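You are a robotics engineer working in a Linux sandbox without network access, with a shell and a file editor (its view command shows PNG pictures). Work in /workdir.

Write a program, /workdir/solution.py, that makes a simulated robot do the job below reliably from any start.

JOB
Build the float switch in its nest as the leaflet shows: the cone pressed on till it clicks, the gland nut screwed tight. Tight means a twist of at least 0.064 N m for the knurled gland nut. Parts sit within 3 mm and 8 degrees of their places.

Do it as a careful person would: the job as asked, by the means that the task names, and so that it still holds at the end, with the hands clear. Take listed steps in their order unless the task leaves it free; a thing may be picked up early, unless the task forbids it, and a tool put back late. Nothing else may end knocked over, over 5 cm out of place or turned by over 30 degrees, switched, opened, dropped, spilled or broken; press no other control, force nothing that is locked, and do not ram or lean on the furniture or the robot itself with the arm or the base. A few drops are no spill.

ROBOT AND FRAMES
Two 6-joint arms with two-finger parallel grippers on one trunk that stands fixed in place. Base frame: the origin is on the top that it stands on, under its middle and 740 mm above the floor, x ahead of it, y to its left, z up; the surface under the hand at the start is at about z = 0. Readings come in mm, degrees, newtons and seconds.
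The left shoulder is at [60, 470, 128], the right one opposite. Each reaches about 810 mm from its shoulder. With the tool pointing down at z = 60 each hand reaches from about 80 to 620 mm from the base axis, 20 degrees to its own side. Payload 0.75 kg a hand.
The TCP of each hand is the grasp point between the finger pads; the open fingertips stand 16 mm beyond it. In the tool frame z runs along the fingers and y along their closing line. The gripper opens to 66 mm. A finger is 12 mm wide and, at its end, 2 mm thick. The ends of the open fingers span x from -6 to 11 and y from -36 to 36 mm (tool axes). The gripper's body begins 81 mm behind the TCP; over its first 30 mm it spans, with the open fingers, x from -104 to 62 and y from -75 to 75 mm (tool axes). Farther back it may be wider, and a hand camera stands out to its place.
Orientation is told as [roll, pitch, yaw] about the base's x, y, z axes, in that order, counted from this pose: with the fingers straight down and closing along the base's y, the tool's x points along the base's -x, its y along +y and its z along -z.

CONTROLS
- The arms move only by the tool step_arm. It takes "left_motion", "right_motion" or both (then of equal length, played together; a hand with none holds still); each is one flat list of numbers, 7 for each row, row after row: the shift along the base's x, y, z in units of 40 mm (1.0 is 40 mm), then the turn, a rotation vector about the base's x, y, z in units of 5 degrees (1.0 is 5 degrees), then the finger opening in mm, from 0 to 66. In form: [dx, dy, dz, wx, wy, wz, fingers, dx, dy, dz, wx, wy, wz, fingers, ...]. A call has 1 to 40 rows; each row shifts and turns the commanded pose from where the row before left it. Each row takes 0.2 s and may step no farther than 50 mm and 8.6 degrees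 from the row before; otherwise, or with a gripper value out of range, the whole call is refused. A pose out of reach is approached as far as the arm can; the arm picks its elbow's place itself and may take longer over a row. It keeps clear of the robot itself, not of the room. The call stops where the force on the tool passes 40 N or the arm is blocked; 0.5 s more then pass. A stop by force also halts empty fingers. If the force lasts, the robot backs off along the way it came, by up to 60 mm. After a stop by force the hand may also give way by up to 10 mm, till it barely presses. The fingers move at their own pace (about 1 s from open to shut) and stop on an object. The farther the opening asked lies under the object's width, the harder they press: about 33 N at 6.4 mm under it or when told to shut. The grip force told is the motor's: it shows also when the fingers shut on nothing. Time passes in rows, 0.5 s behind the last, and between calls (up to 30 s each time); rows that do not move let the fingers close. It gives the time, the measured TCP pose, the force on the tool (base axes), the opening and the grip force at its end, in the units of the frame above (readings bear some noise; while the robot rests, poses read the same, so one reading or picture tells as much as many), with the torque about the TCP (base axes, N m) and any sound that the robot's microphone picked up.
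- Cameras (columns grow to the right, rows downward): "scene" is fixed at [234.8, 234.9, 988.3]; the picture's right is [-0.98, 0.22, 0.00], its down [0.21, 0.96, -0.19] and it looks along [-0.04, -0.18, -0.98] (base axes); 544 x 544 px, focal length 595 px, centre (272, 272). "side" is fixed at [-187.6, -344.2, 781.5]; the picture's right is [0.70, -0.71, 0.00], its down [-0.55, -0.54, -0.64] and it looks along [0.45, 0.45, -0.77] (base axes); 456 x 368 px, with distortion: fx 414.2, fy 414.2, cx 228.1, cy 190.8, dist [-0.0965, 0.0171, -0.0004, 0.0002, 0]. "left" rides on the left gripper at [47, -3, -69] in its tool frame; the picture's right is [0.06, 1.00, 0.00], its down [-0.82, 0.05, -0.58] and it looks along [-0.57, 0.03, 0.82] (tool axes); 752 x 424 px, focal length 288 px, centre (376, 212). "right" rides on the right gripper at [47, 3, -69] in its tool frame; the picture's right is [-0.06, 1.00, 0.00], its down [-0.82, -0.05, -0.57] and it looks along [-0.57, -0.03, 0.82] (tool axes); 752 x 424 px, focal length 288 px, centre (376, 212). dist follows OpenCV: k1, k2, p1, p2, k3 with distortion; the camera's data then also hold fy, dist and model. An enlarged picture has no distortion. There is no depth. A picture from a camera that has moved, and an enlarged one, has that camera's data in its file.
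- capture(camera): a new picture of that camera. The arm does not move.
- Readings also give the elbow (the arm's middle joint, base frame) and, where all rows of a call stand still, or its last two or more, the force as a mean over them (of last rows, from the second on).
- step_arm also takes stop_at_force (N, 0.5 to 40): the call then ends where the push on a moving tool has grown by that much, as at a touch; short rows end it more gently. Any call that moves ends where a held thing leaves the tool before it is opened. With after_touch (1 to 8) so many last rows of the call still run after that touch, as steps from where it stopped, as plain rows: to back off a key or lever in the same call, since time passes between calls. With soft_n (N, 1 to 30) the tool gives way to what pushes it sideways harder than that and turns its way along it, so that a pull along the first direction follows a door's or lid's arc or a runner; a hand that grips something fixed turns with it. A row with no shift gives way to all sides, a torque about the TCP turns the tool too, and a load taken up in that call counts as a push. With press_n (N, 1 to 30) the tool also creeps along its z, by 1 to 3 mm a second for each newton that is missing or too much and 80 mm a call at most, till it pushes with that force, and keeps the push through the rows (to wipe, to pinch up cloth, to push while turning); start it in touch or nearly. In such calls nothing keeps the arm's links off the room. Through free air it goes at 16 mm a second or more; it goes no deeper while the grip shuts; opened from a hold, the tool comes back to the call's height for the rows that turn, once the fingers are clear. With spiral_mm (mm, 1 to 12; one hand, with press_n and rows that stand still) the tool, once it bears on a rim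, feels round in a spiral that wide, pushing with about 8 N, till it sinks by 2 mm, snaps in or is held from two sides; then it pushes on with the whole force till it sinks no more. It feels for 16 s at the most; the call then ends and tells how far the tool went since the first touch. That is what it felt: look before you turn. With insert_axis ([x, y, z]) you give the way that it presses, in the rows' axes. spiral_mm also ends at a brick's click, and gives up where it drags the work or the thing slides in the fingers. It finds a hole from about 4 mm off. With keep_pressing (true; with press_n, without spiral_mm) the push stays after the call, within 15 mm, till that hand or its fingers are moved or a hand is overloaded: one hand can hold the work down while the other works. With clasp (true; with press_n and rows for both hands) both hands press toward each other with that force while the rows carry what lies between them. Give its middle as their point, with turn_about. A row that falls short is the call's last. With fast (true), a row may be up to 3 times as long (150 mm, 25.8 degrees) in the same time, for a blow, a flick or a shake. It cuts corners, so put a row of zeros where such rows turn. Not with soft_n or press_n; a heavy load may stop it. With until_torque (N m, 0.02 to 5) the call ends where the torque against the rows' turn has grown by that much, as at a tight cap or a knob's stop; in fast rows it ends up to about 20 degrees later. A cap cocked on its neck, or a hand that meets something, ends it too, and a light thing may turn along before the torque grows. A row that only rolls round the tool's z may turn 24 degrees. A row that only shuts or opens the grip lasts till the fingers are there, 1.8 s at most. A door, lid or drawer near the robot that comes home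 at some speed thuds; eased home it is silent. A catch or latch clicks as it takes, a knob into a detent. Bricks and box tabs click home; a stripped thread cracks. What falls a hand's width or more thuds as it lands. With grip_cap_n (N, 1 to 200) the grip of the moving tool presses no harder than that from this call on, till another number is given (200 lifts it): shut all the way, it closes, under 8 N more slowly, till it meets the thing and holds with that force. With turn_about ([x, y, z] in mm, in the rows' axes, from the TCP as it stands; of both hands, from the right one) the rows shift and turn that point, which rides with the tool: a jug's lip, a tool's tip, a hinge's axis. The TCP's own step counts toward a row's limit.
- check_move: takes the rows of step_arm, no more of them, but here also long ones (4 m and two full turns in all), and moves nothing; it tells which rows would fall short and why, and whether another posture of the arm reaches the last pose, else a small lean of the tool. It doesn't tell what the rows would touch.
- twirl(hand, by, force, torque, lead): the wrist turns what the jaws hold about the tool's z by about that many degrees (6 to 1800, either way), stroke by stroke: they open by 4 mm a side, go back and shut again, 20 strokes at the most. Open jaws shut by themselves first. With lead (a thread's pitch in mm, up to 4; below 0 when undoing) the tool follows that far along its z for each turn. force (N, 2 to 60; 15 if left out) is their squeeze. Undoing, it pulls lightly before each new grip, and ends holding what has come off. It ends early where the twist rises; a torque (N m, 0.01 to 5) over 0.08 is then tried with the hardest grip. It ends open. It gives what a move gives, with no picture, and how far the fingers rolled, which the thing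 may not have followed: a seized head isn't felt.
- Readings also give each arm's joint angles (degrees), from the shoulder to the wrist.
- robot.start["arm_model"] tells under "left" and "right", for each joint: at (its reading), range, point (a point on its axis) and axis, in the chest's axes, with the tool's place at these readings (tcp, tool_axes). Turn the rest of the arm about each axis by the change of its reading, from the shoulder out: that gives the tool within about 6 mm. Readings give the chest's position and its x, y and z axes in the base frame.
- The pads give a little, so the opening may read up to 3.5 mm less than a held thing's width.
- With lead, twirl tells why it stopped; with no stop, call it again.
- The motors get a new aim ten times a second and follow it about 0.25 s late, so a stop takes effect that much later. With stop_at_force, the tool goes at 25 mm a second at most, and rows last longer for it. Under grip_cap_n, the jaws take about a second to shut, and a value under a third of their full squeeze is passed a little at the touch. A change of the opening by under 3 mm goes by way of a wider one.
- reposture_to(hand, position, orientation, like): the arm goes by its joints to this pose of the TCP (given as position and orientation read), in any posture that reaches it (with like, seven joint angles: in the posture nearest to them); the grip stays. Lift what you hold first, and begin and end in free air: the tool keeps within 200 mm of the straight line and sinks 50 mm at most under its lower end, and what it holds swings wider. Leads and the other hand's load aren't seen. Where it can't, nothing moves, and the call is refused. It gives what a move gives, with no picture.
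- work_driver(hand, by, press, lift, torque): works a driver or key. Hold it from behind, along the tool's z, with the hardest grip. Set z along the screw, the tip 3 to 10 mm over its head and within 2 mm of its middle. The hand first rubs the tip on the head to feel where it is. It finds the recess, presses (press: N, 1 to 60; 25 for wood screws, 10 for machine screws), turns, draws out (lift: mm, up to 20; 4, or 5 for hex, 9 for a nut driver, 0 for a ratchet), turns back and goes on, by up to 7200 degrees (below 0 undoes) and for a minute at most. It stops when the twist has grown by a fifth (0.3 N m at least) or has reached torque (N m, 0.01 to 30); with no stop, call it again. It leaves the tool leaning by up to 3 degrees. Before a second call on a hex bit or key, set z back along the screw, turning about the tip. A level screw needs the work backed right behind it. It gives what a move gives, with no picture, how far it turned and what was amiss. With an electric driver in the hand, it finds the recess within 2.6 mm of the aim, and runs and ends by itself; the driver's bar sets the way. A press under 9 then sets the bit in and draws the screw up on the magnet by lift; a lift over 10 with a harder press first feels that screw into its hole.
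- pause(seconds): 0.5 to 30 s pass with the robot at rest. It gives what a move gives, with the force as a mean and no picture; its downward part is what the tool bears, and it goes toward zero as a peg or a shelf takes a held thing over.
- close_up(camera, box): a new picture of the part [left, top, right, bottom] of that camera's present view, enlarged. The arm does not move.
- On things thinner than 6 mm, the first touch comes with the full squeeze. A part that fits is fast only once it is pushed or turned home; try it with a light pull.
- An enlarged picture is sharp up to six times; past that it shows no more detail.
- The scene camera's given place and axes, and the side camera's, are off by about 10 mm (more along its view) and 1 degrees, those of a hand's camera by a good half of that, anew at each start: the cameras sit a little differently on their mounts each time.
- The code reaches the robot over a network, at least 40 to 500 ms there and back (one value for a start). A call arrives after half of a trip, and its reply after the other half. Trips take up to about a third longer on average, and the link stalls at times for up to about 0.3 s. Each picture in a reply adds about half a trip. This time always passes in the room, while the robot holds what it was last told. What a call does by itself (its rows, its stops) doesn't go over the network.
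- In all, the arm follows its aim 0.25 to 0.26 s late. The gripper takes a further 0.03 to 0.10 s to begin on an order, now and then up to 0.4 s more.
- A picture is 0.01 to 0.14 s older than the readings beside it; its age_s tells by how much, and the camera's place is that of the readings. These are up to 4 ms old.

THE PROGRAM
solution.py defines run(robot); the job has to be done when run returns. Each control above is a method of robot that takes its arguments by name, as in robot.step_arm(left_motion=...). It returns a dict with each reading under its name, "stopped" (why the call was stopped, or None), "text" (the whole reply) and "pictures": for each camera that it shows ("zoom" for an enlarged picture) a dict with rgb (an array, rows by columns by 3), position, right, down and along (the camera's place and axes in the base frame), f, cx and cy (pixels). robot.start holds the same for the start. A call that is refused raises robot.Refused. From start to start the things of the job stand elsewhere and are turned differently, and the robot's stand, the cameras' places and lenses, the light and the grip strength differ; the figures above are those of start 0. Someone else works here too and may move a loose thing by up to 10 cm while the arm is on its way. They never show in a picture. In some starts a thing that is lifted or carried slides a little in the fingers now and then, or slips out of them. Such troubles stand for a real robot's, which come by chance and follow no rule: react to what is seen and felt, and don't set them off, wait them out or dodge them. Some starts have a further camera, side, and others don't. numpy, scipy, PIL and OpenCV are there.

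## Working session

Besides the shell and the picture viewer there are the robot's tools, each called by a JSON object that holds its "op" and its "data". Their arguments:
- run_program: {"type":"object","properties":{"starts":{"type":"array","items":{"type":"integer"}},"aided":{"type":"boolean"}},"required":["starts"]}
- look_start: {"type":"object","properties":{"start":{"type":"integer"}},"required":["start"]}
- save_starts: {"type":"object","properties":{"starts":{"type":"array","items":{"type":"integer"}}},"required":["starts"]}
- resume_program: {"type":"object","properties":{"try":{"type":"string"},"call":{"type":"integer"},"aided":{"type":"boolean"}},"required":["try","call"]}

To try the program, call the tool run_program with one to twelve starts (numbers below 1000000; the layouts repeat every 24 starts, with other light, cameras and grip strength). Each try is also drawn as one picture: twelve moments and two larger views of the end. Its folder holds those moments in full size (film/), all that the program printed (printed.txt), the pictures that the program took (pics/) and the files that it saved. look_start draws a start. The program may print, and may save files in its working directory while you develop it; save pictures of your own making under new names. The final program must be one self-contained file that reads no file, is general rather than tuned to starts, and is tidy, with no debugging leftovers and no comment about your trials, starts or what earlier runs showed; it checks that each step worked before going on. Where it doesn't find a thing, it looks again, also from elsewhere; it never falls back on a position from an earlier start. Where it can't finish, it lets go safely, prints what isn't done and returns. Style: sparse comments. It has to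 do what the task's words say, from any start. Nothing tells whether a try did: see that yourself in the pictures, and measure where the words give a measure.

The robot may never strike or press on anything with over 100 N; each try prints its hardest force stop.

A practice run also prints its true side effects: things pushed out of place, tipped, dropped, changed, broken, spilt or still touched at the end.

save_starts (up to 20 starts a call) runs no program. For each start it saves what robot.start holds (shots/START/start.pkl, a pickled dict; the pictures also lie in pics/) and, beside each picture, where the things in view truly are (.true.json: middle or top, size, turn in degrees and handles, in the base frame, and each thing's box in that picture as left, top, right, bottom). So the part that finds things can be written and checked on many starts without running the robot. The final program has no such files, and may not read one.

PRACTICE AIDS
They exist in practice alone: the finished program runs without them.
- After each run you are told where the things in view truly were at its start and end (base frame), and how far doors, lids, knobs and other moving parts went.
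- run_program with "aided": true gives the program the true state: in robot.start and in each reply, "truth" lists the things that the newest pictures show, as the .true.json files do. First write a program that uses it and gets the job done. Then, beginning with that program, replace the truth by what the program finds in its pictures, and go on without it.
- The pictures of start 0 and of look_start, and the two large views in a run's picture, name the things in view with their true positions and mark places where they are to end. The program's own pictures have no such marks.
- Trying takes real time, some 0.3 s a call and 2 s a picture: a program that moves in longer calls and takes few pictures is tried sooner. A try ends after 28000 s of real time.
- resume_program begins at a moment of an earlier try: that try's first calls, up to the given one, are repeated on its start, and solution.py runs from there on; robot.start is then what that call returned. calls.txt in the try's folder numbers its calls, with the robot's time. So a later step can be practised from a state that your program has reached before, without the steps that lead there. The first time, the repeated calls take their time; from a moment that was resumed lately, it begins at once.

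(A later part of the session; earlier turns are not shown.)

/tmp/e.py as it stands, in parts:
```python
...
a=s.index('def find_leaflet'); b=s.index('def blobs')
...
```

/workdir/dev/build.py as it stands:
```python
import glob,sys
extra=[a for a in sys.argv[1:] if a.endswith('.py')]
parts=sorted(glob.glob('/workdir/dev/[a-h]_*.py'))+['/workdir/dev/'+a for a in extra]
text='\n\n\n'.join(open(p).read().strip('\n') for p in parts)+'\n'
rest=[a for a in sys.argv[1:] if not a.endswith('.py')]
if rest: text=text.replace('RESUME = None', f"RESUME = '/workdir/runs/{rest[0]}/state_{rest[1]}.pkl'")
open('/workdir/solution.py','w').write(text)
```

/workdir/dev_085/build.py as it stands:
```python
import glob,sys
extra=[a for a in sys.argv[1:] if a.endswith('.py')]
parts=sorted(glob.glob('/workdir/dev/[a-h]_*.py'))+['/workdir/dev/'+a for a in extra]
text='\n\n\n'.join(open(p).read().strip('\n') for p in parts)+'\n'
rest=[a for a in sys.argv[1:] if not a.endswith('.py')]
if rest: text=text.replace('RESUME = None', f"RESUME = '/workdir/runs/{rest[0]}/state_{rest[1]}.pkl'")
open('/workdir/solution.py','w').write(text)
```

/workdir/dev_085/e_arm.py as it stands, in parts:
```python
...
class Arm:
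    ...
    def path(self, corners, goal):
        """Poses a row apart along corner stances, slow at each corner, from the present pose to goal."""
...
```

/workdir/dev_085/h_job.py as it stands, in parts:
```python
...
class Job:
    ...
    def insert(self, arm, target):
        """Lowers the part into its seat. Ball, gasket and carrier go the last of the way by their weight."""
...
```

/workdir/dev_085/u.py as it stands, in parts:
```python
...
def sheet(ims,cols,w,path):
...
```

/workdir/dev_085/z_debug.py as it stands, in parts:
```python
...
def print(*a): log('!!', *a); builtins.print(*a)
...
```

```bash
cd /workdir; cat dev/ps.py; sed -n 1,200p dev/e_arm.py; cat dev/b_models.py; ls runs/085_start491/pics/*.png | xargs -n1 basename | tr '\n' ' '
```

```text
import sys, cv2, numpy as np, glob, os
run, a, b = sys.argv[1], int(sys.argv[2]), int(sys.argv[3]); cols=int(sys.argv[4]) if len(sys.argv)>4 else 5; w=int(sys.argv[5]) if len(sys.argv)>5 else 240
fs=[f for f in sorted(glob.glob(f'/workdir/runs/{run}/pics/*.png')) if a<=int(os.path.basename(f).split('_')[0])<=b]
ims=[]
for f in fs:
    im=cv2.resize(cv2.imread(f),(w,w*9//16),interpolation=cv2.INTER_AREA); cv2.putText(im,os.path.basename(f)[:3],(5,18),0,.55,(0,255,255),2); ims.append(im)
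while len(ims)%cols: ims.append(ims[0]*0)
cv2.imwrite('/workdir/pics/a.png',np.vstack([np.hstack(ims[i:i+cols]) for i in range(0,len(ims),cols)])); print(len(fs))
# ---------------------------------------------------------------- moving an arm

class Arm:
    """Drives one arm in true poses: its joints' zero offsets, their play and their softness are made up for."""
    STIFFNESS = np.array([43, 265, 227, 10, 37, 10.4])

    def __init__(self, robot, side):
        self.robot, self.side = robot, side
        self.linkage = Linkage(robot.start["arm_model"][side], np.array(robot.start["chest position"]))
        self.offsets, self.slack, self.strain = np.zeros((3, 6))
        self.opening, self.level = 66.0, 0.0
        self.held, self.hold, self.heard = None, None, False
        self.read(robot.start)
        self.command = Pose(self.told.p, DOWN if norm(unturn(self.told.R @ DOWN)) < 3 * DEG else self.told.R)

    def read_pose(self, told):
        self.told, self.q = told, self.linkage.joints(told)

    def read(self, reply):
        R = Rotation.from_euler("xyz", reply[self.side + "_orientation"], degrees=True).as_matrix() @ DOWN
        self.read_pose(Pose(reply[self.side + "_position"], R))
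        self.gap, self.force = reply[self.side + "_finger_gap"], np.array(reply[self.side + "_force"])
        self.twist, self.squeeze = reply[self.side + "_moment"][2], reply[self.side + "_gripper_force"]
        return reply

    @property
    def pose(self):
        return self.linkage.chain(self.q + self.offsets)[0]

    @property
    def stance(self):
        return self.linkage.stance(self.pose)

    @property
    def lag(self):
        return wrap(self.linkage.joints(self.command) - self.q)

    def play(self, q):
        radius = self.linkage.upper * math.cos(q[1]) + self.linkage.fore * math.cos(q[1] - q[2])
        return np.array([0.11, radius / 440, np.interp(radius, (440, 560), (0.33, 0.1)), 0.1, 0.15, 0.1]) * DEG

    def rows_to(self, orders):
        """The rows that lead the joints' commands through orders, each with the command that it leaves."""
        rows, last = [], self.command
        for order in orders:
            aim = self.linkage.chain(order)[0]
            step = last.to(aim)
            rolls = norm(step[:3]) < 0.3 and norm(np.cross(step[3:], aim.R[:, 2])) < 0.1 * DEG
            count = math.ceil(max(norm(step[:3]) / 48, norm(step[3:]) / (22 if rolls else 8.4) / DEG, 1e-6))
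            rows += [[*step[:3] / 40 / count, *step[3:] / (5 * DEG) / count, self.opening]] * count
            last = aim
        return rows

    def send(self, rows, **options):
        for k in range(0, len(rows), 40):
            sag = self.lag - self.slack - self.strain
            motion = [float(v) for row in rows[k:k + 40] for v in row]
            reply = self.read(self.robot.step_arm(**{self.side + "_motion": motion}, **options))
            self.heard |= "snap" in reply["text"] or "click" in reply["text"]
            line = [self.command]
            for row in rows[k:k + 40]:
                step = np.array(row[:6]) * np.repeat([40, 5 * DEG], 3)
                count = 8 if reply["stopped"] else 1
                line += [line[-1].moved(step * (n + 1) / count) for n in range(count)]
            if not reply["stopped"]:
                self.command = line[-1]
                continue
            # A stop leaves the command where the tool is, or on the rows' line as far along as the tool got.
            nearest = min(line, key=lambda pose: norm(pose.to(self.told) * np.repeat([1, 100], 3)))
            self.command = nearest if "row's line" in reply["text"] else self.told
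            self.slack, self.strain = self.lag - sag, np.zeros(6)
            return False
        return True

    def still(self, count):
        return [[0] * 6 + [self.opening]] * count

    def steer(self, goals, **options):
        """Moves the joints through goals, given as their readings."""
        orders, q, sag = [], self.q, self.lag - self.slack
        for goal in goals:
            goal = q + wrap(goal - q)
            self.slack = np.where(np.abs(goal - q) > 0.02 * DEG, np.sign(goal - q) * self.play(goal), self.slack)
            orders.append(goal + sag + self.slack)
            q = goal
        return self.send(self.rows_to(orders) + self.still(1), **options)

    def glide(self, poses, **options):
        return self.steer([self.linkage.joints(pose) - self.offsets for pose in poses], **options)

    def straight(self, goal, pace=10.0, **options):
        """Moves in a line, by pace mm a row at most."""
        start = self.pose
        step = start.to(goal)
        count = math.ceil(max(norm(step[:3]) / pace, norm(step[3:]) / (6 * DEG), 1e-6))
        return self.glide([start.moved(step * (k + 1) / count) for k in range(count)], **options)

    def jacobian(self):
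        tool, axes, places = self.linkage.chain(self.q + self.offsets)
        return np.hstack([np.cross(axes, tool.p - places), axes]).T

    def nudge(self, shift, pace=10.0, joints=(0, 1, 2)):
        """Shifts the tool a little while the wrist, which moves in jerks, keeps still."""
        change, rows = np.zeros(6), slice(len(joints))
        change[list(joints)] = np.linalg.solve(self.jacobian()[rows][:, joints], shift[rows])
        count = math.ceil(norm(shift) / pace + 1e-6)
        return self.steer([self.q + change * (k + 1) / count for k in range(count)])

    def path(self, corners, goal):
        """Poses a row apart along corner stances, slow at each corner, from the present pose to goal."""
        stances = []
        for a, b in zip(corners, corners[1:]):
            d = np.abs(b - a)
            twist = math.hypot(b[0] + b[3] - a[0] - a[3], 2 * d[4])
            span = max(math.hypot(d[0] * max(a[1], b[1]), *d[1:3]) / 34, twist / (7.5 * DEG))
            count = math.ceil(span + 2.5)
            speeds = np.minimum(np.minimum(np.arange(count), np.arange(count)[::-1]) + 0.7, 3)
            stances += list(a + np.outer(np.cumsum(speeds) / speeds.sum(), b - a))
        first, final = self.linkage.pose(corners[0]).to(self.pose), self.linkage.pose(corners[-1]).to(goal)
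        shares = (np.arange(len(stances)) + 1) / len(stances)
        return [self.linkage.pose(s).moved((1 - t) * first + t * final) for s, t in zip(stances, shares)]

    def settle(self, goal, tolerance, at=(0, 0, 0), slop=1.5):
        """Closes in on goal with the point at (in the tool's frame). It may end too low by slop."""
        gain, before = 1.0, np.zeros(3)
        for attempt in range(9):
            miss, twist = goal(at) - self.pose(at), norm(self.pose.to(goal)[3:])
            level = -1.0 < miss[2] < slop
            if miss @ before < -0.5 * (before @ before):
                gain = max(0.7 * gain, 0.4)
            if norm(miss) * gain > 6 or twist > (1.0 + 0.2 * attempt) * DEG:
                free = self.straight(goal)
            elif norm(miss[:2]) > tolerance or not level:
                free = self.nudge(gain * miss, joints=(0, 2) if level else (0, 1, 2))
            else:
                return
            if not free:
                raise Failed(f"the {self.side} hand has met something")
            before = miss
        if norm(goal(at) - self.pose(at)) > 5:
            raise Failed(f"the {self.side} hand doesn't get to its place")

    def lower(self, spot, at):
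        """Eases the point at (in the tool's frame) down to a spot, as far as it goes."""
        for _ in range(4):
            self.nudge(spot - self.pose(at), 1.5)
            miss = spot - self.pose(at)
            if norm(miss[:2]) < 1.0 and miss[2] > -0.8:
                return

    def bear(self, force):
        """Sets the downward push (N) of a tool that rests on something, and takes the twist off its wrist."""
        J, play = self.jacobian(), self.play(self.q)
        strain, slack = J[2] * -force / 1000 / self.STIFFNESS, np.clip(self.slack, -play, play)
        slack[1:3] = (np.sign(strain) * play)[1:3]
        sunk = self.level - self.pose.p[2] if self.strain.any() else 0
        change = strain + slack - self.strain - self.slack - np.linalg.solve(J, np.eye(6)[2] * sunk)
        change[5] = -self.lag[5]
        self.strain, self.slack, self.level = strain, slack, self.pose.p[2]
        return self.shift(change, math.ceil(norm(J[:3] @ change) / 5 + 1e-6))

    def roll(self, angle, pace=21 * DEG, **options):
        return self.shift(np.eye(6)[5] * angle, math.ceil(abs(angle) / pace), **options)

    def shift(self, change, count, **options):
        """Changes the joints' commands in count rows."""
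        orders = [self.q + self.lag + change * (k + 1) / count for k in range(count)]
        return self.send(self.rows_to(orders) + self.still(1), **options)

    def set_fingers(self, opening):
        self.opening = opening
        self.send(self.still(2))

# ---------------------------------------------------------------- the things (mm, z = 0 at their foot)

SHAPES = {
    "nest": [box("grey", 55, 50, 0, 8), Lathe("grey", [(37, 8), (37, 19.3), (27.1, 19.3), (25.6, 17.8), (25.6, 8)])],
    "cup": [Lathe("orange", [(0, 0), (23.5, 0), (25, 1.5), (25, 14.5), (28, 14.5), (29.5, 16), (29.5, 34.2),
                             (26.3, 34.2), (26.3, 49), (25.3, 50), (23, 50), (23, 16), (14.3, 16), (14.3, 4), (0, 4)])],
    "guide": [Lathe("white", [(10.5, 0), (13, 0), (14, 0.8), (14, 49.2), (13, 50), (10.5, 50)])],
    "ball": [Sphere("steel", 7.4, 13.5)],  # the part of it that doesn't mirror the mat
    "carrier": [Lathe("blue", [(14.3, 0), (19, 0), (19, 10.2), (0, 10.2), (0, 7), (14.3, 7)]),
                box("black", 13.8, 5.45, 10.2, 24.1)],
    "gasket": [Lathe("black", [(27.2, 0), (30, 0), (30, 8), (27.2, 8)])],
    "cone": [Lathe("orange", [(27, 0), (30, 0), (30, 26), (12.5, 49.4), (7.7, 49.4), (7.7, 59.3), (0, 59.3), (0, 45),
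                              (27, 25)])],
    "nut": [Lathe("black", [(8, 0), (12.4, 0), (12.4, 13.5), (10.5, 17.1), (7.5, 19.4), (3.8, 20.6), (0, 21), (0, 12),
                            (8, 12)], smooth=(3, 4, 5))],
    "rest": [box("tan", 22, 22, 0, 12)],
    "mast": [Lathe("grey", [(0, 0), (49.5, 0), (49.5, 40), (44, 46), (0, 46)], smooth=(2, 3))],
}

# tips: the fingertips' height when they grip it; seat, mouth: its foot's height when home, and where it begins to enter
Part = namedtuple("Part", "title radius height tips width opening onto seat mouth")
PARTS = {
    "cup": Part("float cup", 29.5, 50, 38, 52.6, 66, "nest", 8, 19.3),
    "guide": Part("ball guide", 14, 50, 40, 28, 42, "cup", 12, 24),
    "ball": Part("steel ball", 10, 20, 3, 20, 31, "guide", 12, 62),
    "carrier": Part("microswitch carrier", 19, 28, 4, 38, 52, "guide", 55, 62),
    "gasket": Part("gasket", 30, 8, 2, 60, 66, "cup", 42.2, 58),
    "cone": Part("cone", 30, 60, 51, 15.4, 30, "cup", 50, 58),
    "nut": Part("gland nut", 12.5, 22, 7, 24.4, 40, "cone", 100, 109.3),
}
ORDER = tuple(PARTS)

# How things look from afar, in the order of the search: colour, level, inner and outer radius
BLOBS = {"nest": ("grey", 8, 0, 52), "cup": ("orange", 28, 0, 29), "cone": ("orange", 25, 0, 29),
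         "carrier": ("blue", 8, 0, 19), "guide": ("white", 35, 0, 13), "rest": ("tan", 10, 0, 20),
         "nut": ("dark", 10, 0, 11), "gasket": ("dark", 4, 26.5, 30.5), "ball": ("steel", 12, 0, 7)}
LOOKALIKES = {"cup": ["cone"], "cone": ["cup"]}

# How a part may lie: its tilt, the tilt to let it go at, the level on its axis to grip, in how many headings it's alike
Fall = namedtuple("Fall", "tilt release level ways")
PROPPED = "propped gasket"  # it leans on something, at any tilt near this one
FALLEN_NUT = "fallen nut"  # too glossy to be searched for: it is known only where the hand has laid it
FALLS = {"fallen guide": Fall(90, 0, 25, 2), "fallen cup": Fall(90, 0, 25, 1), "toppled cone": Fall(124, 34, 14, 1),
         "fallen carrier": Fall(90, 20, 5, 1), "toppled carrier": Fall(133, 43, 5, 1),
         "upturned carrier": Fall(180, 90, 5, 12), FALLEN_NUT: Fall(90, 20, 9, 1),
         "upturned nut": Fall(180, 90, 9, 12), PROPPED: Fall(20, 20, 4, 1)}


def kind(name):
    return name.split()[-1]


def tilted(name, tilt):
    """The pose in which a fallen part touches the mat at a tilt, with the place to grip it over the origin."""
    s, c = math.sin(tilt * DEG), math.cos(tilt * DEG)
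    outline = [*SHAPES[kind(name)][0].a, (0, PARTS[kind(name)].height - 2)]
    return Pose((FALLS[name].level * s, 0, max(r * s - z * c for r, z in outline)), turn((0, -tilt * DEG, 0)))


def add_fall(name):
    part, solid, pose = PARTS[kind(name)], SHAPES[kind(name)][0], tilted(name, FALLS[name].tilt)
    points = pose(solid.edges(UP * 1000, 2.0)[:, :3])
    SHAPES[name] = [Placed(solid, pose)]
    PARTS[name] = part._replace(radius=np.hypot(*points[:, :2].T).max(), height=points[:, 2].max(),
                                tips=pose(UP * FALLS[name].level)[2], width=2 * part.radius,
                                opening=min(2 * part.radius + 14, 66))


for fall in FALLS:
    add_fall(fall)
SIZES = {"nest": (74, 20), "rest": (31, 14), **{name: part[1:3] for name, part in PARTS.items()}}


def fingers(gap):
    """The two fingers in the tool frame, and the blocks that carry them."""
    solids = []
    for side in (-1, 1):
        corners = [(7.65, 0, 16), (-2.45, 0, 16), (7.65, 1.3, 16), (-2.45, 1.3, 16),
                   (16.4, 4.4, -29), (-18.4, 4.4, -29), (16.4, 21.95, -29), (-18.4, 21.95, -29)]
        root = [(x, y, z) for x, z in ((12, -26), (19, -40), (19, -60), (-20, -29), (-32, -66)) for y in (6, 50)]
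        for points, lines in ((corners, ((0, 1), (1, 5), (2, 6))), (root, ())):
            solids.append(Block("black", (np.array(points) + [0, gap / 2, 0]) * [1, side, 1], lines))
    return solids

000_left.png 000_right.png 000_scene.png 000_side.png 001_zoom.png 006_scene.png 007_zoom.png 008_zoom.png 009_zoom.png 010_zoom.png 011_zoom.png 012_zoom.png 013_zoom.png 015_zoom.png 016_zoom.png 017_zoom.png 018_zoom.png 019_zoom.png 022_left.png 023_left.png 026_left.png 027_zoom.png 030_left.png 031_zoom.png 036_right.png 037_zoom.png 040_right.png 041_zoom.png 045_right.png 046_zoom.png 051_zoom.png 054_zoom.png 063_zoom.png 069_zoom.png 083_left.png 088_zoom.png 091_zoom.png 093_zoom.png 110_zoom.png 115_zoom.png 130_zoom.png 134_zoom.png 137_zoom.png 141_zoom.png 146_zoom.png 150_zoom.png 152_zoom.png 155_scene.png 156_zoom.png 157_zoom.png 158_zoom.png 161_scene.png 162_zoom.png 163_zoom.png 164_zoom.png 167_scene.png 168_zoom.png 169_zoom.png 170_zoom.png 173_scene.png 174_zoom.png 175_zoom.png 176_zoom.png 179_left.png 180_zoom.png 181_zoom.png 183_left.png 184_zoom.png 186_zoom.png 187_zoom.png 188_zoom.png 190_left.png 191_zoom.png 192_zoom.png 193_zoom.png 194_zoom.png 196_left.png 197_zoom.png 198_zoom.png 199_zoom.png 200_zoom.png 204_right.png 205_zoom.png 206_zoom.png 207_zoom.png 208_zoom.png 210_right.png 211_zoom.png 212_zoom.png 213_zoom.png 214_zoom.png 218_scene.png 219_zoom.png 220_zoom.png 221_zoom.png 223_scene.png 224_zoom.png 225_zoom.png 226_zoom.png 229_scene.png 230_zoom.png 231_zoom.png 232_zoom.png 235_scene.png 236_zoom.png 237_zoom.png 238_zoom.png 241_left.png 242_zoom.png 243_zoom.png 245_left.png 246_zoom.png 247_zoom.png 248_zoom.png 249_zoom.png 252_left.png 253_zoom.png 254_zoom.png 255_zoom.png 256_zoom.png 258_left.png 259_zoom.png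 260_zoom.png 261_zoom.png 262_zoom.png 265_right.png 266_zoom.png 267_zoom.png 268_zoom.png 269_zoom.png 271_right.png 272_zoom.png 273_zoom.png 275_zoom.png 276_zoom.png 278_right.png 279_zoom.png 280_zoom.png 281_zoom.png 282_zoom.png 284_right.png 285_zoom.png 286_zoom.png 287_zoom.png 288_zoom.png 290_right.png 291_zoom.png 292_zoom.png 293_zoom.png 294_zoom.png 297_scene.png 298_zoom.png 299_zoom.png 300_zoom.png 302_scene.png 303_zoom.png 304_zoom.png 305_zoom.png 308_scene.png 309_zoom.png 310_zoom.png 311_zoom.png 312_zoom.png 315_scene.png 316_zoom.png 317_zoom.png 318_zoom.png 321_left.png 322_zoom.png 323_zoom.png 324_zoom.png 325_zoom.png 327_left.png 328_zoom.png 329_zoom.png 330_zoom.png 331_zoom.png 333_left.png 334_zoom.png 335_zoom.png 337_zoom.png 338_zoom.png 340_left.png 341_zoom.png 342_zoom.png 343_zoom.png 344_zoom.png 347_right.png 348_zoom.png 349_zoom.png 350_zoom.png 351_zoom.png 353_right.png 354_zoom.png 355_zoom.png 356_zoom.png 357_zoom.png 361_scene.png 362_zoom.png 363_zoom.png 364_zoom.png 366_scene.png 367_zoom.png 368_zoom.png 369_zoom.png 372_scene.png 373_zoom.png 374_zoom.png 375_zoom.png 378_scene.png 379_zoom.png 380_zoom.png 381_zoom.png 384_left.png 385_zoom.png 386_zoom.png 388_left.png 389_zoom.png 390_zoom.png 391_zoom.png 392_zoom.png 394_left.png 395_zoom.png 396_zoom.png 397_zoom.png 398_zoom.png 400_left.png 401_zoom.png 402_zoom.png 403_zoom.png 405_zoom.png 408_right.png 409_zoom.png 410_zoom.png 411_zoom.png 412_zoom.png 414_right.png 415_zoom.png 416_zoom.png 417_zoom.png 418_zoom.png 420_right.png 421_zoom.png 422_zoom.png 423_zoom.png 424_zoom.png 426_right.png 427_zoom.png 428_zoom.png 429_zoom.png 430_zoom.png 433_right.png 434_zoom.png 435_zoom.png 436_zoom.png 437_zoom.png 439_scene.png 440_zoom.png 441_zoom.png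 442_zoom.png 445_scene.png 446_zoom.png 447_zoom.png 448_zoom.png 451_scene.png 452_zoom.png 453_zoom.png 454_zoom.png 457_scene.png 458_zoom.png 461_left.png 463_zoom.png 468_left.png 471_left.png 481_scene.png 482_zoom.png 484_zoom.png 488_scene.png 489_zoom.png 492_zoom.png 494_zoom.png 495_zoom.png 502_zoom.png 508_zoom.png 525_zoom.png 529_zoom.png 532_zoom.png 536_zoom.png 542_zoom.png 544_zoom.png 552_zoom.png 555_zoom.png 562_zoom.png 566_zoom.png 569_zoom.png 571_zoom.png 576_zoom.png 579_zoom.png 588_zoom.png 593_zoom.png 598_zoom.png 602_zoom.png 604_zoom.png 606_zoom.png 
```

```bash
cd /workdir; cat dev/z_debug.py; sed -n 55,135p runs/085_start491/calls.txt | tr '\n' ';'; ls runs/085_start491 runs/085_start491/film
```

```text
import pickle, time, os, traceback, builtins
np.set_printoptions(precision=2, suppress=True, linewidth=200)
_out = open('log.txt', 'w', buffering=1)
def _p(*a): builtins.print(*a, file=_out)
_fit, _locate, _n, _calls, _clock = fit, locate, [0], [0], [0]
def _name(solids): return next((k for k, v in SHAPES.items() if v is solids), 'fingers')
_last = {}
def _flush():
    if _last:
        view = _last['view']; im = np.clip(view.image[:, :, ::-1], 0, 255).astype(np.uint8).copy(); y = 14
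        keep = view.camera
        for k, (solids, r, hiders, sc, cam) in _last['fits'].items():
            view.camera = cam
            for u in visible_edges(view, solids, r.pose, hiders, 6.0)[1]:
                x0, y0 = int(round(u[0])), int(round(u[1])); im[y0:y0 + 1, x0:x0 + 1] = (0, 255, 255) if r.support > .3 else (255, 0, 255)
            t = f"{k} sup {r.support:.2f} n {r.count} loc {sc:.2f}"
            cv2.putText(im, t, (4, y), 0, .55, (255, 255, 255), 1); y += 17
            _p(f"   [{_last['n']}] {t} at {r.pose.p} tilt {r.pose.R[:2, 2] / DEG} yaw {r.pose.yaw / DEG:.0f}")
        view.camera = keep
        cv2.putText(im, str(_last['n']), (im.shape[1] - 50, 20), 0, .7, (0, 255, 255), 2)
        cv2.imwrite(f"v{_last['n']:03d}.jpg", im, [1, 88]); _last.clear()
def _enter(view):
    if _last.get('view') is not view:
        _flush(); _n[0] += 1; _last.update(view=view, fits={}, n=_n[0], sc={})
def locate(view, solids, guess, reach, hiders=()):
    _enter(view); p, s = _locate(view, solids, guess, reach, hiders); k = _name(solids); _last['sc'][k] = s
    _last['fits'].setdefault(k, (solids, Fit(p), hiders, s, view.camera)); return p, s
def fit(view, solids, guess, spread, hiders=(), tries=40):
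    _enter(view); r = _fit(view, solids, guess, spread, hiders, tries); k = _name(solids)
    if k not in _last['fits'] or r.support >= _last['fits'][k][1].support: _last['fits'][k] = (solids, r, hiders, _last['sc'].get(k, 0), view.camera)
    return r
def log(*a): _flush(); _p(*a)
def print(*a): log('!!', *a); builtins.print(*a)
class _Robot:
    Refused = None
    def __init__(s, robot): s.r = robot; s.start = robot.start; s.Refused = robot.Refused
    def __getstate__(s): return {}
    def __getattr__(s, k):
        if k.startswith('__') or k == 'r': raise AttributeError(k)
        def call(**o):
            r = getattr(s.r, k)(**o); _calls[0] += 1; _clock[0] = r.get('clock', _clock[0]); s.last = r
            extra = [l for l in r['text'].split('\n') if l and not l.startswith(('left_', 'right_', 'chest', 'clock', 'left joints allow', 'right joints allow'))]
            if k == 'step_arm' and (r['stopped'] or extra): log('   >>', _calls[0], extra)
            if k == 'step_arm' and r.get('truth'):
                _p('       T', *[f"{t['name'].split()[-1]} z{t['centre'][2]:.1f} y{t.get('yaw', 0):.1f} t{t.get('tilt', 0):.1f}" for t in r['truth'] if t['name'].split()[-1] in ('cup', 'cone', 'nut', 'carrier')])
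            return r
        return call
def _fmt(v):
    if isinstance(v, Arm): return v.side
    if isinstance(v, Pose): return f'{v.p}'
    if isinstance(v, (tuple, list)): return '(' + ', '.join(map(_fmt, v)) + ')'
    if isinstance(v, (float, np.floating)): return f'{v:.2f}'
    return str(v) if isinstance(v, (str, int, bool, np.bool_, type(None), np.ndarray)) else '.'
def _trace(cls, name, after=None, before=None):
    if not hasattr(cls, name): return
    f = getattr(cls, name)
    def g(self, *a, **k):
        if before: before(self, *a)
        c0 = _calls[0]
        try: r = f(self, *a, **k)
        except Failed as e: log(f'{name}{_fmt(a)} FAILED {e} #{_calls[0]} t{_clock[0]:.0f}'); raise
        log(f'{name}{_fmt(a)} -> {_fmt(r)}', after(self, r, *a) if after else '', f'#{_calls[0]}(+{_calls[0] - c0}) t{_clock[0]:.0f}'); return r
    g.__name__ = name; setattr(cls, name, g)
_U = np.array([1, 1, 1, DEG, DEG, DEG])
import sys, types
_mod = sys.modules['sol'] = types.ModuleType('sol')
for _k, _v in list(globals().items()):
    if isinstance(_v, type) and _v.__module__ == __name__: _v.__module__ = 'sol'; setattr(_mod, _k, _v)
def _save(job, *a):
    log('==', _fmt(a), f'#{_calls[0]} t{_clock[0]:.0f}')
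    try: pickle.dump((job, _calls[0], _n[0]), open(f'state_{_calls[0]}.pkl', 'wb'))
    except Exception as e: log('no state', e)
def _hold(j, r, arm, *a): return f'gap {arm.gap} F {arm.force} foot {(arm.pose @ arm.hold).p} tilt {(arm.pose @ arm.hold).R[:2, 2] / DEG}' if arm.hold else ''
for _m in ('stand_up', 'grasp', 'choose', 'practise', 'set_down', 'inspect', 'back_off', 'landmark'): _trace(Job, _m)
_trace(Job, 'turn_nut', lambda j, r, *a: f'turned {j.turned / DEG:.0f}')
_trace(Job, 'pick', lambda j, r, *a: f'gap {j.arm.gap} offsets {j.arm.offsets / DEG}')
for _m in ('line_up', 'insert'): _trace(Job, _m, _hold)
_trace(Job, 'add', before=_save); _trace(Job, 'fit_in', before=_save); _trace(Job, 'tighten', before=_save)
_trace(Arm, 'set_fingers', lambda arm, r, *a: f'gap {arm.gap} sq {arm.squeeze} F {arm.force} z {arm.pose.p[2]:.1f}')
_trace(Bench, 'sight_fingers', lambda b, r, arm: f'mount {b.calibration.values[b.calibration.slots[arm.side]] / _U} gain {b.gains[arm.side]}')
_trace(Bench, 'survey', lambda b, r, *a: {k: b.place(k).p.round().tolist() for k in {**b.loose, **b.built}})
_trace(Bench, 'travel', lambda b, r, arm, goal, *a: f'miss {arm.pose.to(goal) / _U} stance {arm.stance / [DEG, 1, 1, DEG, DEG]}')
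_trace(Arm, 'settle', lambda arm, r, goal, tol, at=(0, 0, 0), *a: f'miss {goal(at) - arm.pose(at)} {arm.pose.to(goal)[3:] / DEG}')
_trace(Arm, 'bear', lambda arm, r, *a: f'z {arm.pose.p[2]:.1f} F {arm.force} Mz {arm.twist} q6 {arm.q[5] / DEG:.0f} lag {arm.lag / DEG}')
_trace(Arm, 'roll', lambda arm, r, *a: f'z {arm.pose.p[2]:.1f} F {arm.force} Mz {arm.twist} q6 {arm.q[5] / DEG:.1f}')
_steps, _steer = [], Arm.steer
def steer(self, goals, **o):
    before = self.q, self.slack.copy(), self.lag
    r = _steer(self, goals, **o); _steps.append((self.side, len(goals), *before, goals[-1], self.q, self.slack.copy(), self.lag, self.twist)); return r
Arm.steer = steer
_send = Arm.send
def send(self, rows, **o):
    r = _send(self, rows, **o)
    if len(rows) == 1 and self.strain.any(): _p(f'     twist {self.twist} lag6 {self.lag[5] / DEG:.2f}')
    return r
Arm.send = send
_run = run
RESUME = None
def run(robot):
    try:
        if RESUME:
            job, _calls[0], _n[0] = pickle.load(open(RESUME, 'rb')); r = _Robot(robot); job.bench.robot = r; job.__dict__.setdefault('clicked', False); job.bench.__dict__.setdefault('doubted', []); job.bench.__dict__.setdefault('handled', {'nut'} if job.carried == 'nut' else set())
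            for arm in job.bench.arms.values(): arm.robot = r
            if job.arm.held: name = job.arm.held; job.fit_in(job.arm); job.done.append(name); job.steps.pop(0)
            job.run()
        else: _run(_Robot(robot))
    except Exception: log(traceback.format_exc()); builtins.print(traceback.format_exc()[-600:])
    finally: _flush(); pickle.dump(_steps, open('steps.pkl', 'wb'))
55 122.9 s close_up;56 124.3 s step_arm;57 125.4 s step_arm;58 126.4 s step_arm;59 127.4 s step_arm;60 128.5 s step_arm;61 129.5 s step_arm;62 130.6 s step_arm;63 131.6 s step_arm;64 132.6 s step_arm;65 134.3 s step_arm;66 136.1 s step_arm;67 136.2 s capture;68 137.8 s step_arm;69 139.8 s step_arm;70 141.8 s step_arm;71 141.9 s close_up;72 148.8 s step_arm;73 148.9 s close_up;74 150.4 s step_arm;75 150.5 s close_up;76 151.8 s step_arm;77 153.2 s step_arm;78 154.2 s step_arm;79 155.3 s step_arm;80 156.3 s step_arm;81 157.3 s step_arm;82 158.4 s step_arm;83 159.4 s step_arm;84 160.5 s step_arm;85 161.5 s step_arm;86 162.5 s step_arm;87 163.8 s step_arm;88 165.4 s step_arm;89 170.0 s step_arm;90 170.2 s close_up;91 171.5 s step_arm;92 172.7 s step_arm;93 174.7 s step_arm;94 175.8 s step_arm;95 175.9 s close_up;96 179.6 s step_arm;97 180.6 s step_arm;98 181.6 s step_arm;99 182.7 s step_arm;100 183.7 s step_arm;101 184.8 s step_arm;102 185.8 s step_arm;103 186.8 s step_arm;104 187.9 s step_arm;105 189.5 s step_arm;106 190.7 s step_arm;107 192.6 s step_arm;108 192.7 s close_up;109 194.0 s step_arm;110 195.8 s step_arm;111 199.0 s step_arm;112 199.1 s close_up;113 205.5 s step_arm;114 205.6 s close_up;115 217.3 s step_arm;116 219.5 s step_arm;117 219.7 s close_up;118 228.3 s step_arm;119 230.3 s step_arm;120 233.4 s step_arm;121 233.6 s close_up;122 244.1 s step_arm;123 244.9 s step_arm;124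 245.1 s close_up;125 251.5 s step_arm;126 251.7 s close_up;127 261.5 s step_arm;128 261.6 s capture;129 263.4 s close_up;130 263.8 s close_up;131 264.2 s close_up;132 269.2 s step_arm;133 271.7 s step_arm;134 271.8 s capture;135 273.4 s close_up;runs/085_start491:
calls.txt
film
film.png
pics
printed.txt
solution.py

runs/085_start491/film:
00_0s.png
01_55s.png
02_124s.png
03_180s.png
04_272s.png
05_367s.png
06_477s.png
07_551s.png
08_633s.png
09_666s.png
10_782s.png
11_959s.png
```

```bash
cd /workdir; python3 dev/ps.py 085_start482 49 87 3 600; cp pics/a.png pics/b.png; python3 dev/ps.py 085_start491 83 152 4 480
```

```text
9
13
```

View /workdir/pics/b.png

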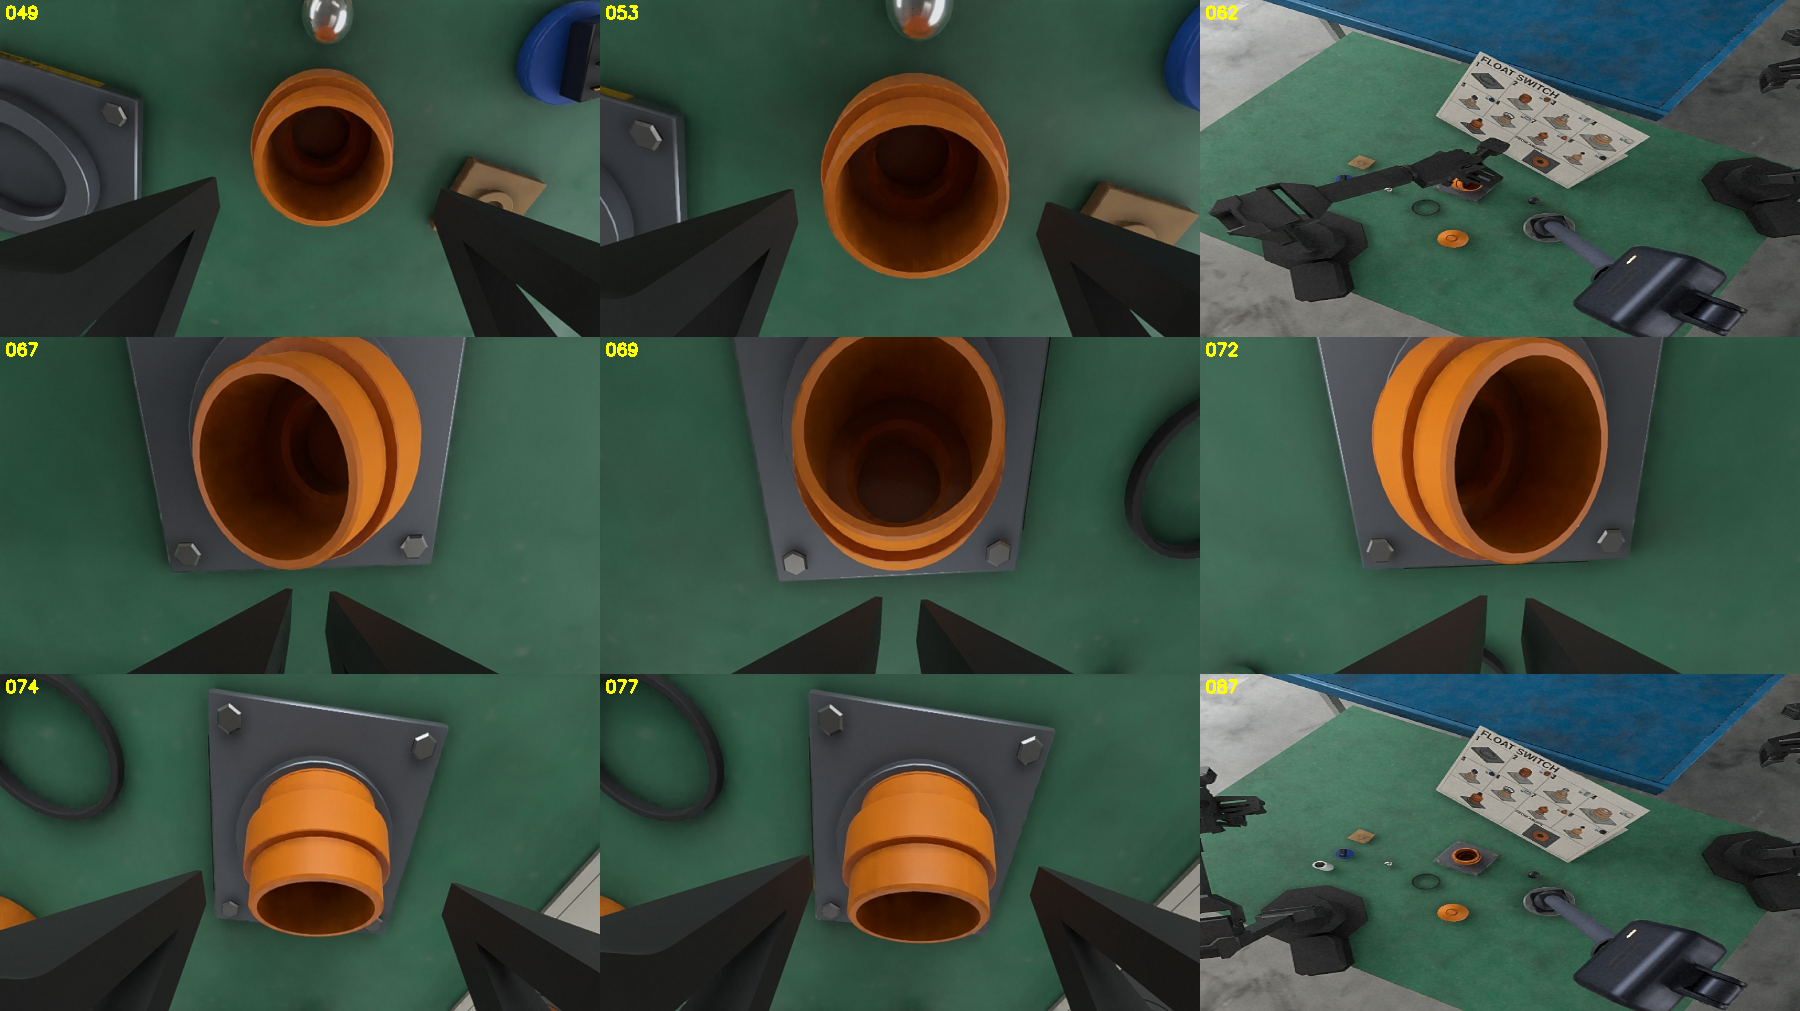

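View /workdir/pics/a.png

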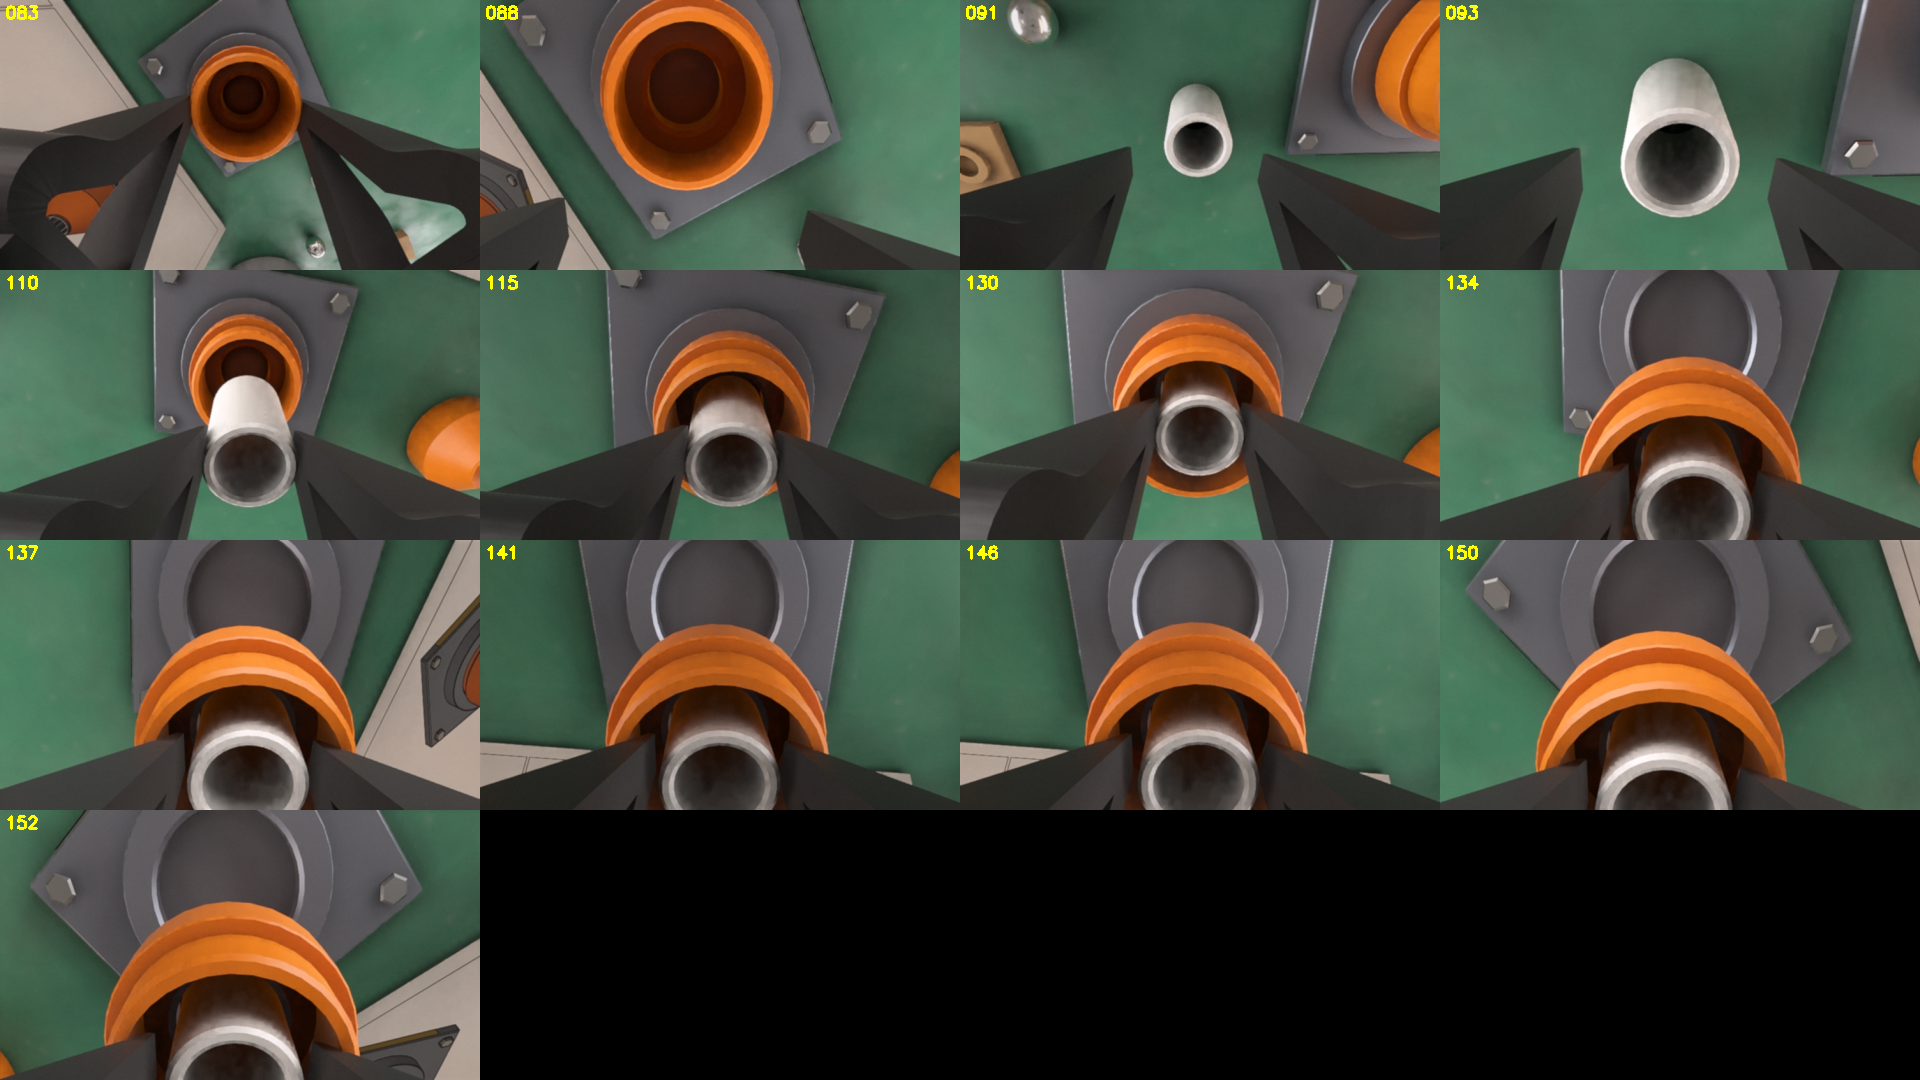

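```bash
cd /workdir; cat > dev/n18.py <<'E'
# practice only: the release of the guide in the cup, watched
def run(robot):
    side = 'left'
    def show(tag, r):
        t = robot.capture(camera=side).get('truth') or []
        builtins.print(tag, {k[5:]: r[k] for k in r if k.startswith(side) and k[5:] in ('position', 'orientation', 'force', 'finger_gap', 'gripper_force')},
              [(x['name'], np.round(x['centre'], 1).tolist(), x.get('tilt')) for x in t if x['name'] in ('float cup', 'ball guide')])
    show('start', robot.start)
    r = robot.step_arm(left_motion=[0, 0, 0, 0, 0, 0, 32.5] * 2); show('open', r)
    r = robot.step_arm(left_motion=[0, 0, 0, 0, 0, 0, 32.5] * 2); show('wait', r)
    for k in range(5):
        r = robot.step_arm(left_motion=[0, 0, 0.1, 0, 0, 0, 32.5, 0, 0, 0, 0, 0, 0, 32.5]); show('up', r)
E
python3 dev/build.py z_debug.py n18.py; ls runs/085_start491/pics/*.json | sed -n 35,45p; python3 - <<'E'
import cv2,sys
sys.path.insert(0,'/workdir/dev')
from u import *
sheet([cv2.imread(f'/workdir/runs/085_start491/pics/{n}_zoom.png') for n in (110,115,130,134)],2,900,'/workdir/pics/a.png')
E
```

```text
runs/085_start491/pics/083_left.json
runs/085_start491/pics/088_zoom.json
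runs/085_start491/pics/091_zoom.json
runs/085_start491/pics/093_zoom.json
runs/085_start491/pics/110_zoom.json
runs/085_start491/pics/115_zoom.json
runs/085_start491/pics/130_zoom.json
runs/085_start491/pics/134_zoom.json
runs/085_start491/pics/137_zoom.json
runs/085_start491/pics/141_zoom.json
runs/085_start491/pics/146_zoom.json
```

{"op": "resume_program", "data": {"try": "085_start491", "call": 107, "aided": true}}

```text
start 491: the program ran to its end; ended at 202 s after 15 calls; force stops 0; side effects: fs cup is still touched; picture: runs/086_start491/film.png
truly, at the start (base frame, mm): float cup middle [348.0, 21.0, 25.0], turned 24.0 degrees; ball guide middle [169.0, -9.0, 25.0], turned -45.0 degrees; steel ball middle [88.0, -29.0, 10.0], turned -59.0 degrees; microswitch carrier middle [2.0, -116.0, 13.0], turned 162.0 degrees; float gasket middle [496.0, 106.0, 4.0], turned 88.0 degrees; float cone middle [355.0, 176.0, 30.0], turned 42.0 degrees; knurled gland nut middle [509.0, 265.0, 11.0], turned 173.0 degrees; leaflet middle [191.0, 276.0, 133.0], turned 39.0 degrees; ball rest middle [92.0, -120.0, 6.0], turned 45.0 degrees
truly, at the end (base frame, mm): float cup middle [225.0, 87.0, 38.0], turned 75.0 degrees; ball guide middle [225.0, 88.0, 41.0], turned -35.0 degrees; steel ball middle [88.0, -29.0, 10.0], turned -59.0 degrees; microswitch carrier middle [2.0, -116.0, 13.0], turned 162.0 degrees; float gasket middle [496.0, 106.0, 4.0], turned 88.0 degrees; float cone middle [355.0, 176.0, 30.0], turned 42.0 degrees; knurled gland nut middle [509.0, 265.0, 11.0], turned 173.0 degrees; leaflet middle [191.0, 276.0, 133.0], turned 39.0 degrees; ball rest middle [92.0, -120.0, 6.0], turned 45.0 degrees
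start {'position': [232.3, 82.8, 63.3], 'orientation': [5.2, -1.0, -47.9], 'force': [1.1, -1.3, 4.6], 'finger_gap': 26.8, 'gripper_force': 24.4} [('float cup', [227.0, 86.0, 33.0], 0), ('ball guide', [227.0, 86.0, 36.0], 0)]
open {'position': [232.2, 82.9, 62.6], 'orientation': [5.2, -1.1, -48.2], 'force': [1.8, -5.5, 11.6], 'finger_gap': 31.6, 'gripper_force': 0.1} [('float cup', [227.0, 85.0, 33.0], 0), ('ball guide', [227.0, 86.0, 36.0], 0)]
wait {'position': [232.2, 82.9, 62.5], 'orientation': [5.1, -1.2, -48.2], 'force': [2.1, -5.1, 10.0], 'finger_gap': 31.6, 'gripper_force': 0.1} [('float cup', [227.0, 85.0, 33.0], 0), ('ball guide', [227.0, 86.0, 36.0], 0)]
up {'position': [232.1, 82.8, 62.6], 'orientation': [5.1, -1.2, -48.2], 'force': [1.1, -0.5, 3.2], 'finger_gap': 31.6, 'gripper_force': 0.1} [('float cup', [227.0, 85.0, 33.0], 0), ('ball guide', [227.0, 86.0, 36.0], 0)]
up {'position': [231.5, 83.9, 62.7], 'orientation': [5.2, -0.8, -48.2], 'force': [-1.2, 1.8, -2.1], 'finger_gap': 31.6, 'gripper_force': 0.0} [('float cup', [226.0, 86.0, 33.0], 1), ('ball guide', [226.0, 86.0, 36.0], 1)]
up {'position': [230.3, 85.2, 63.3], 'orientation': [5.4, -0.3, -48.2], 'force': [-2.3, 3.4, -4.2], 'finger_gap': 31.6, 'gripper_force': 0.0} [('float cup', [225.0, 86.0, 35.0], 4), ('ball guide', [225.0, 87.0, 38.0], 4)]
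up {'position': [230.0, 86.0, 64.9], 'orientation': [5.6, 0.2, -48.2], 'force': [-1.3, 4.4, -5.1], 'finger_gap': 31.9, 'gripper_force': 0.1} [('float cup', [225.0, 87.0, 36.0], 5), ('ball guide', [225.0, 87.0, 39.0], 5)]
up {'position': [230.0, 86.3, 66.5], 'orientation': [5.7, 0.4, -48.2], 'force': [-1.7, 3.0, -4.5], 'finger_gap': 32.1, 'gripper_force': 0.0} [('float cup', [225.0, 87.0, 38.0], 5), ('ball guide', [225.0, 88.0, 41.0], 5)]
```

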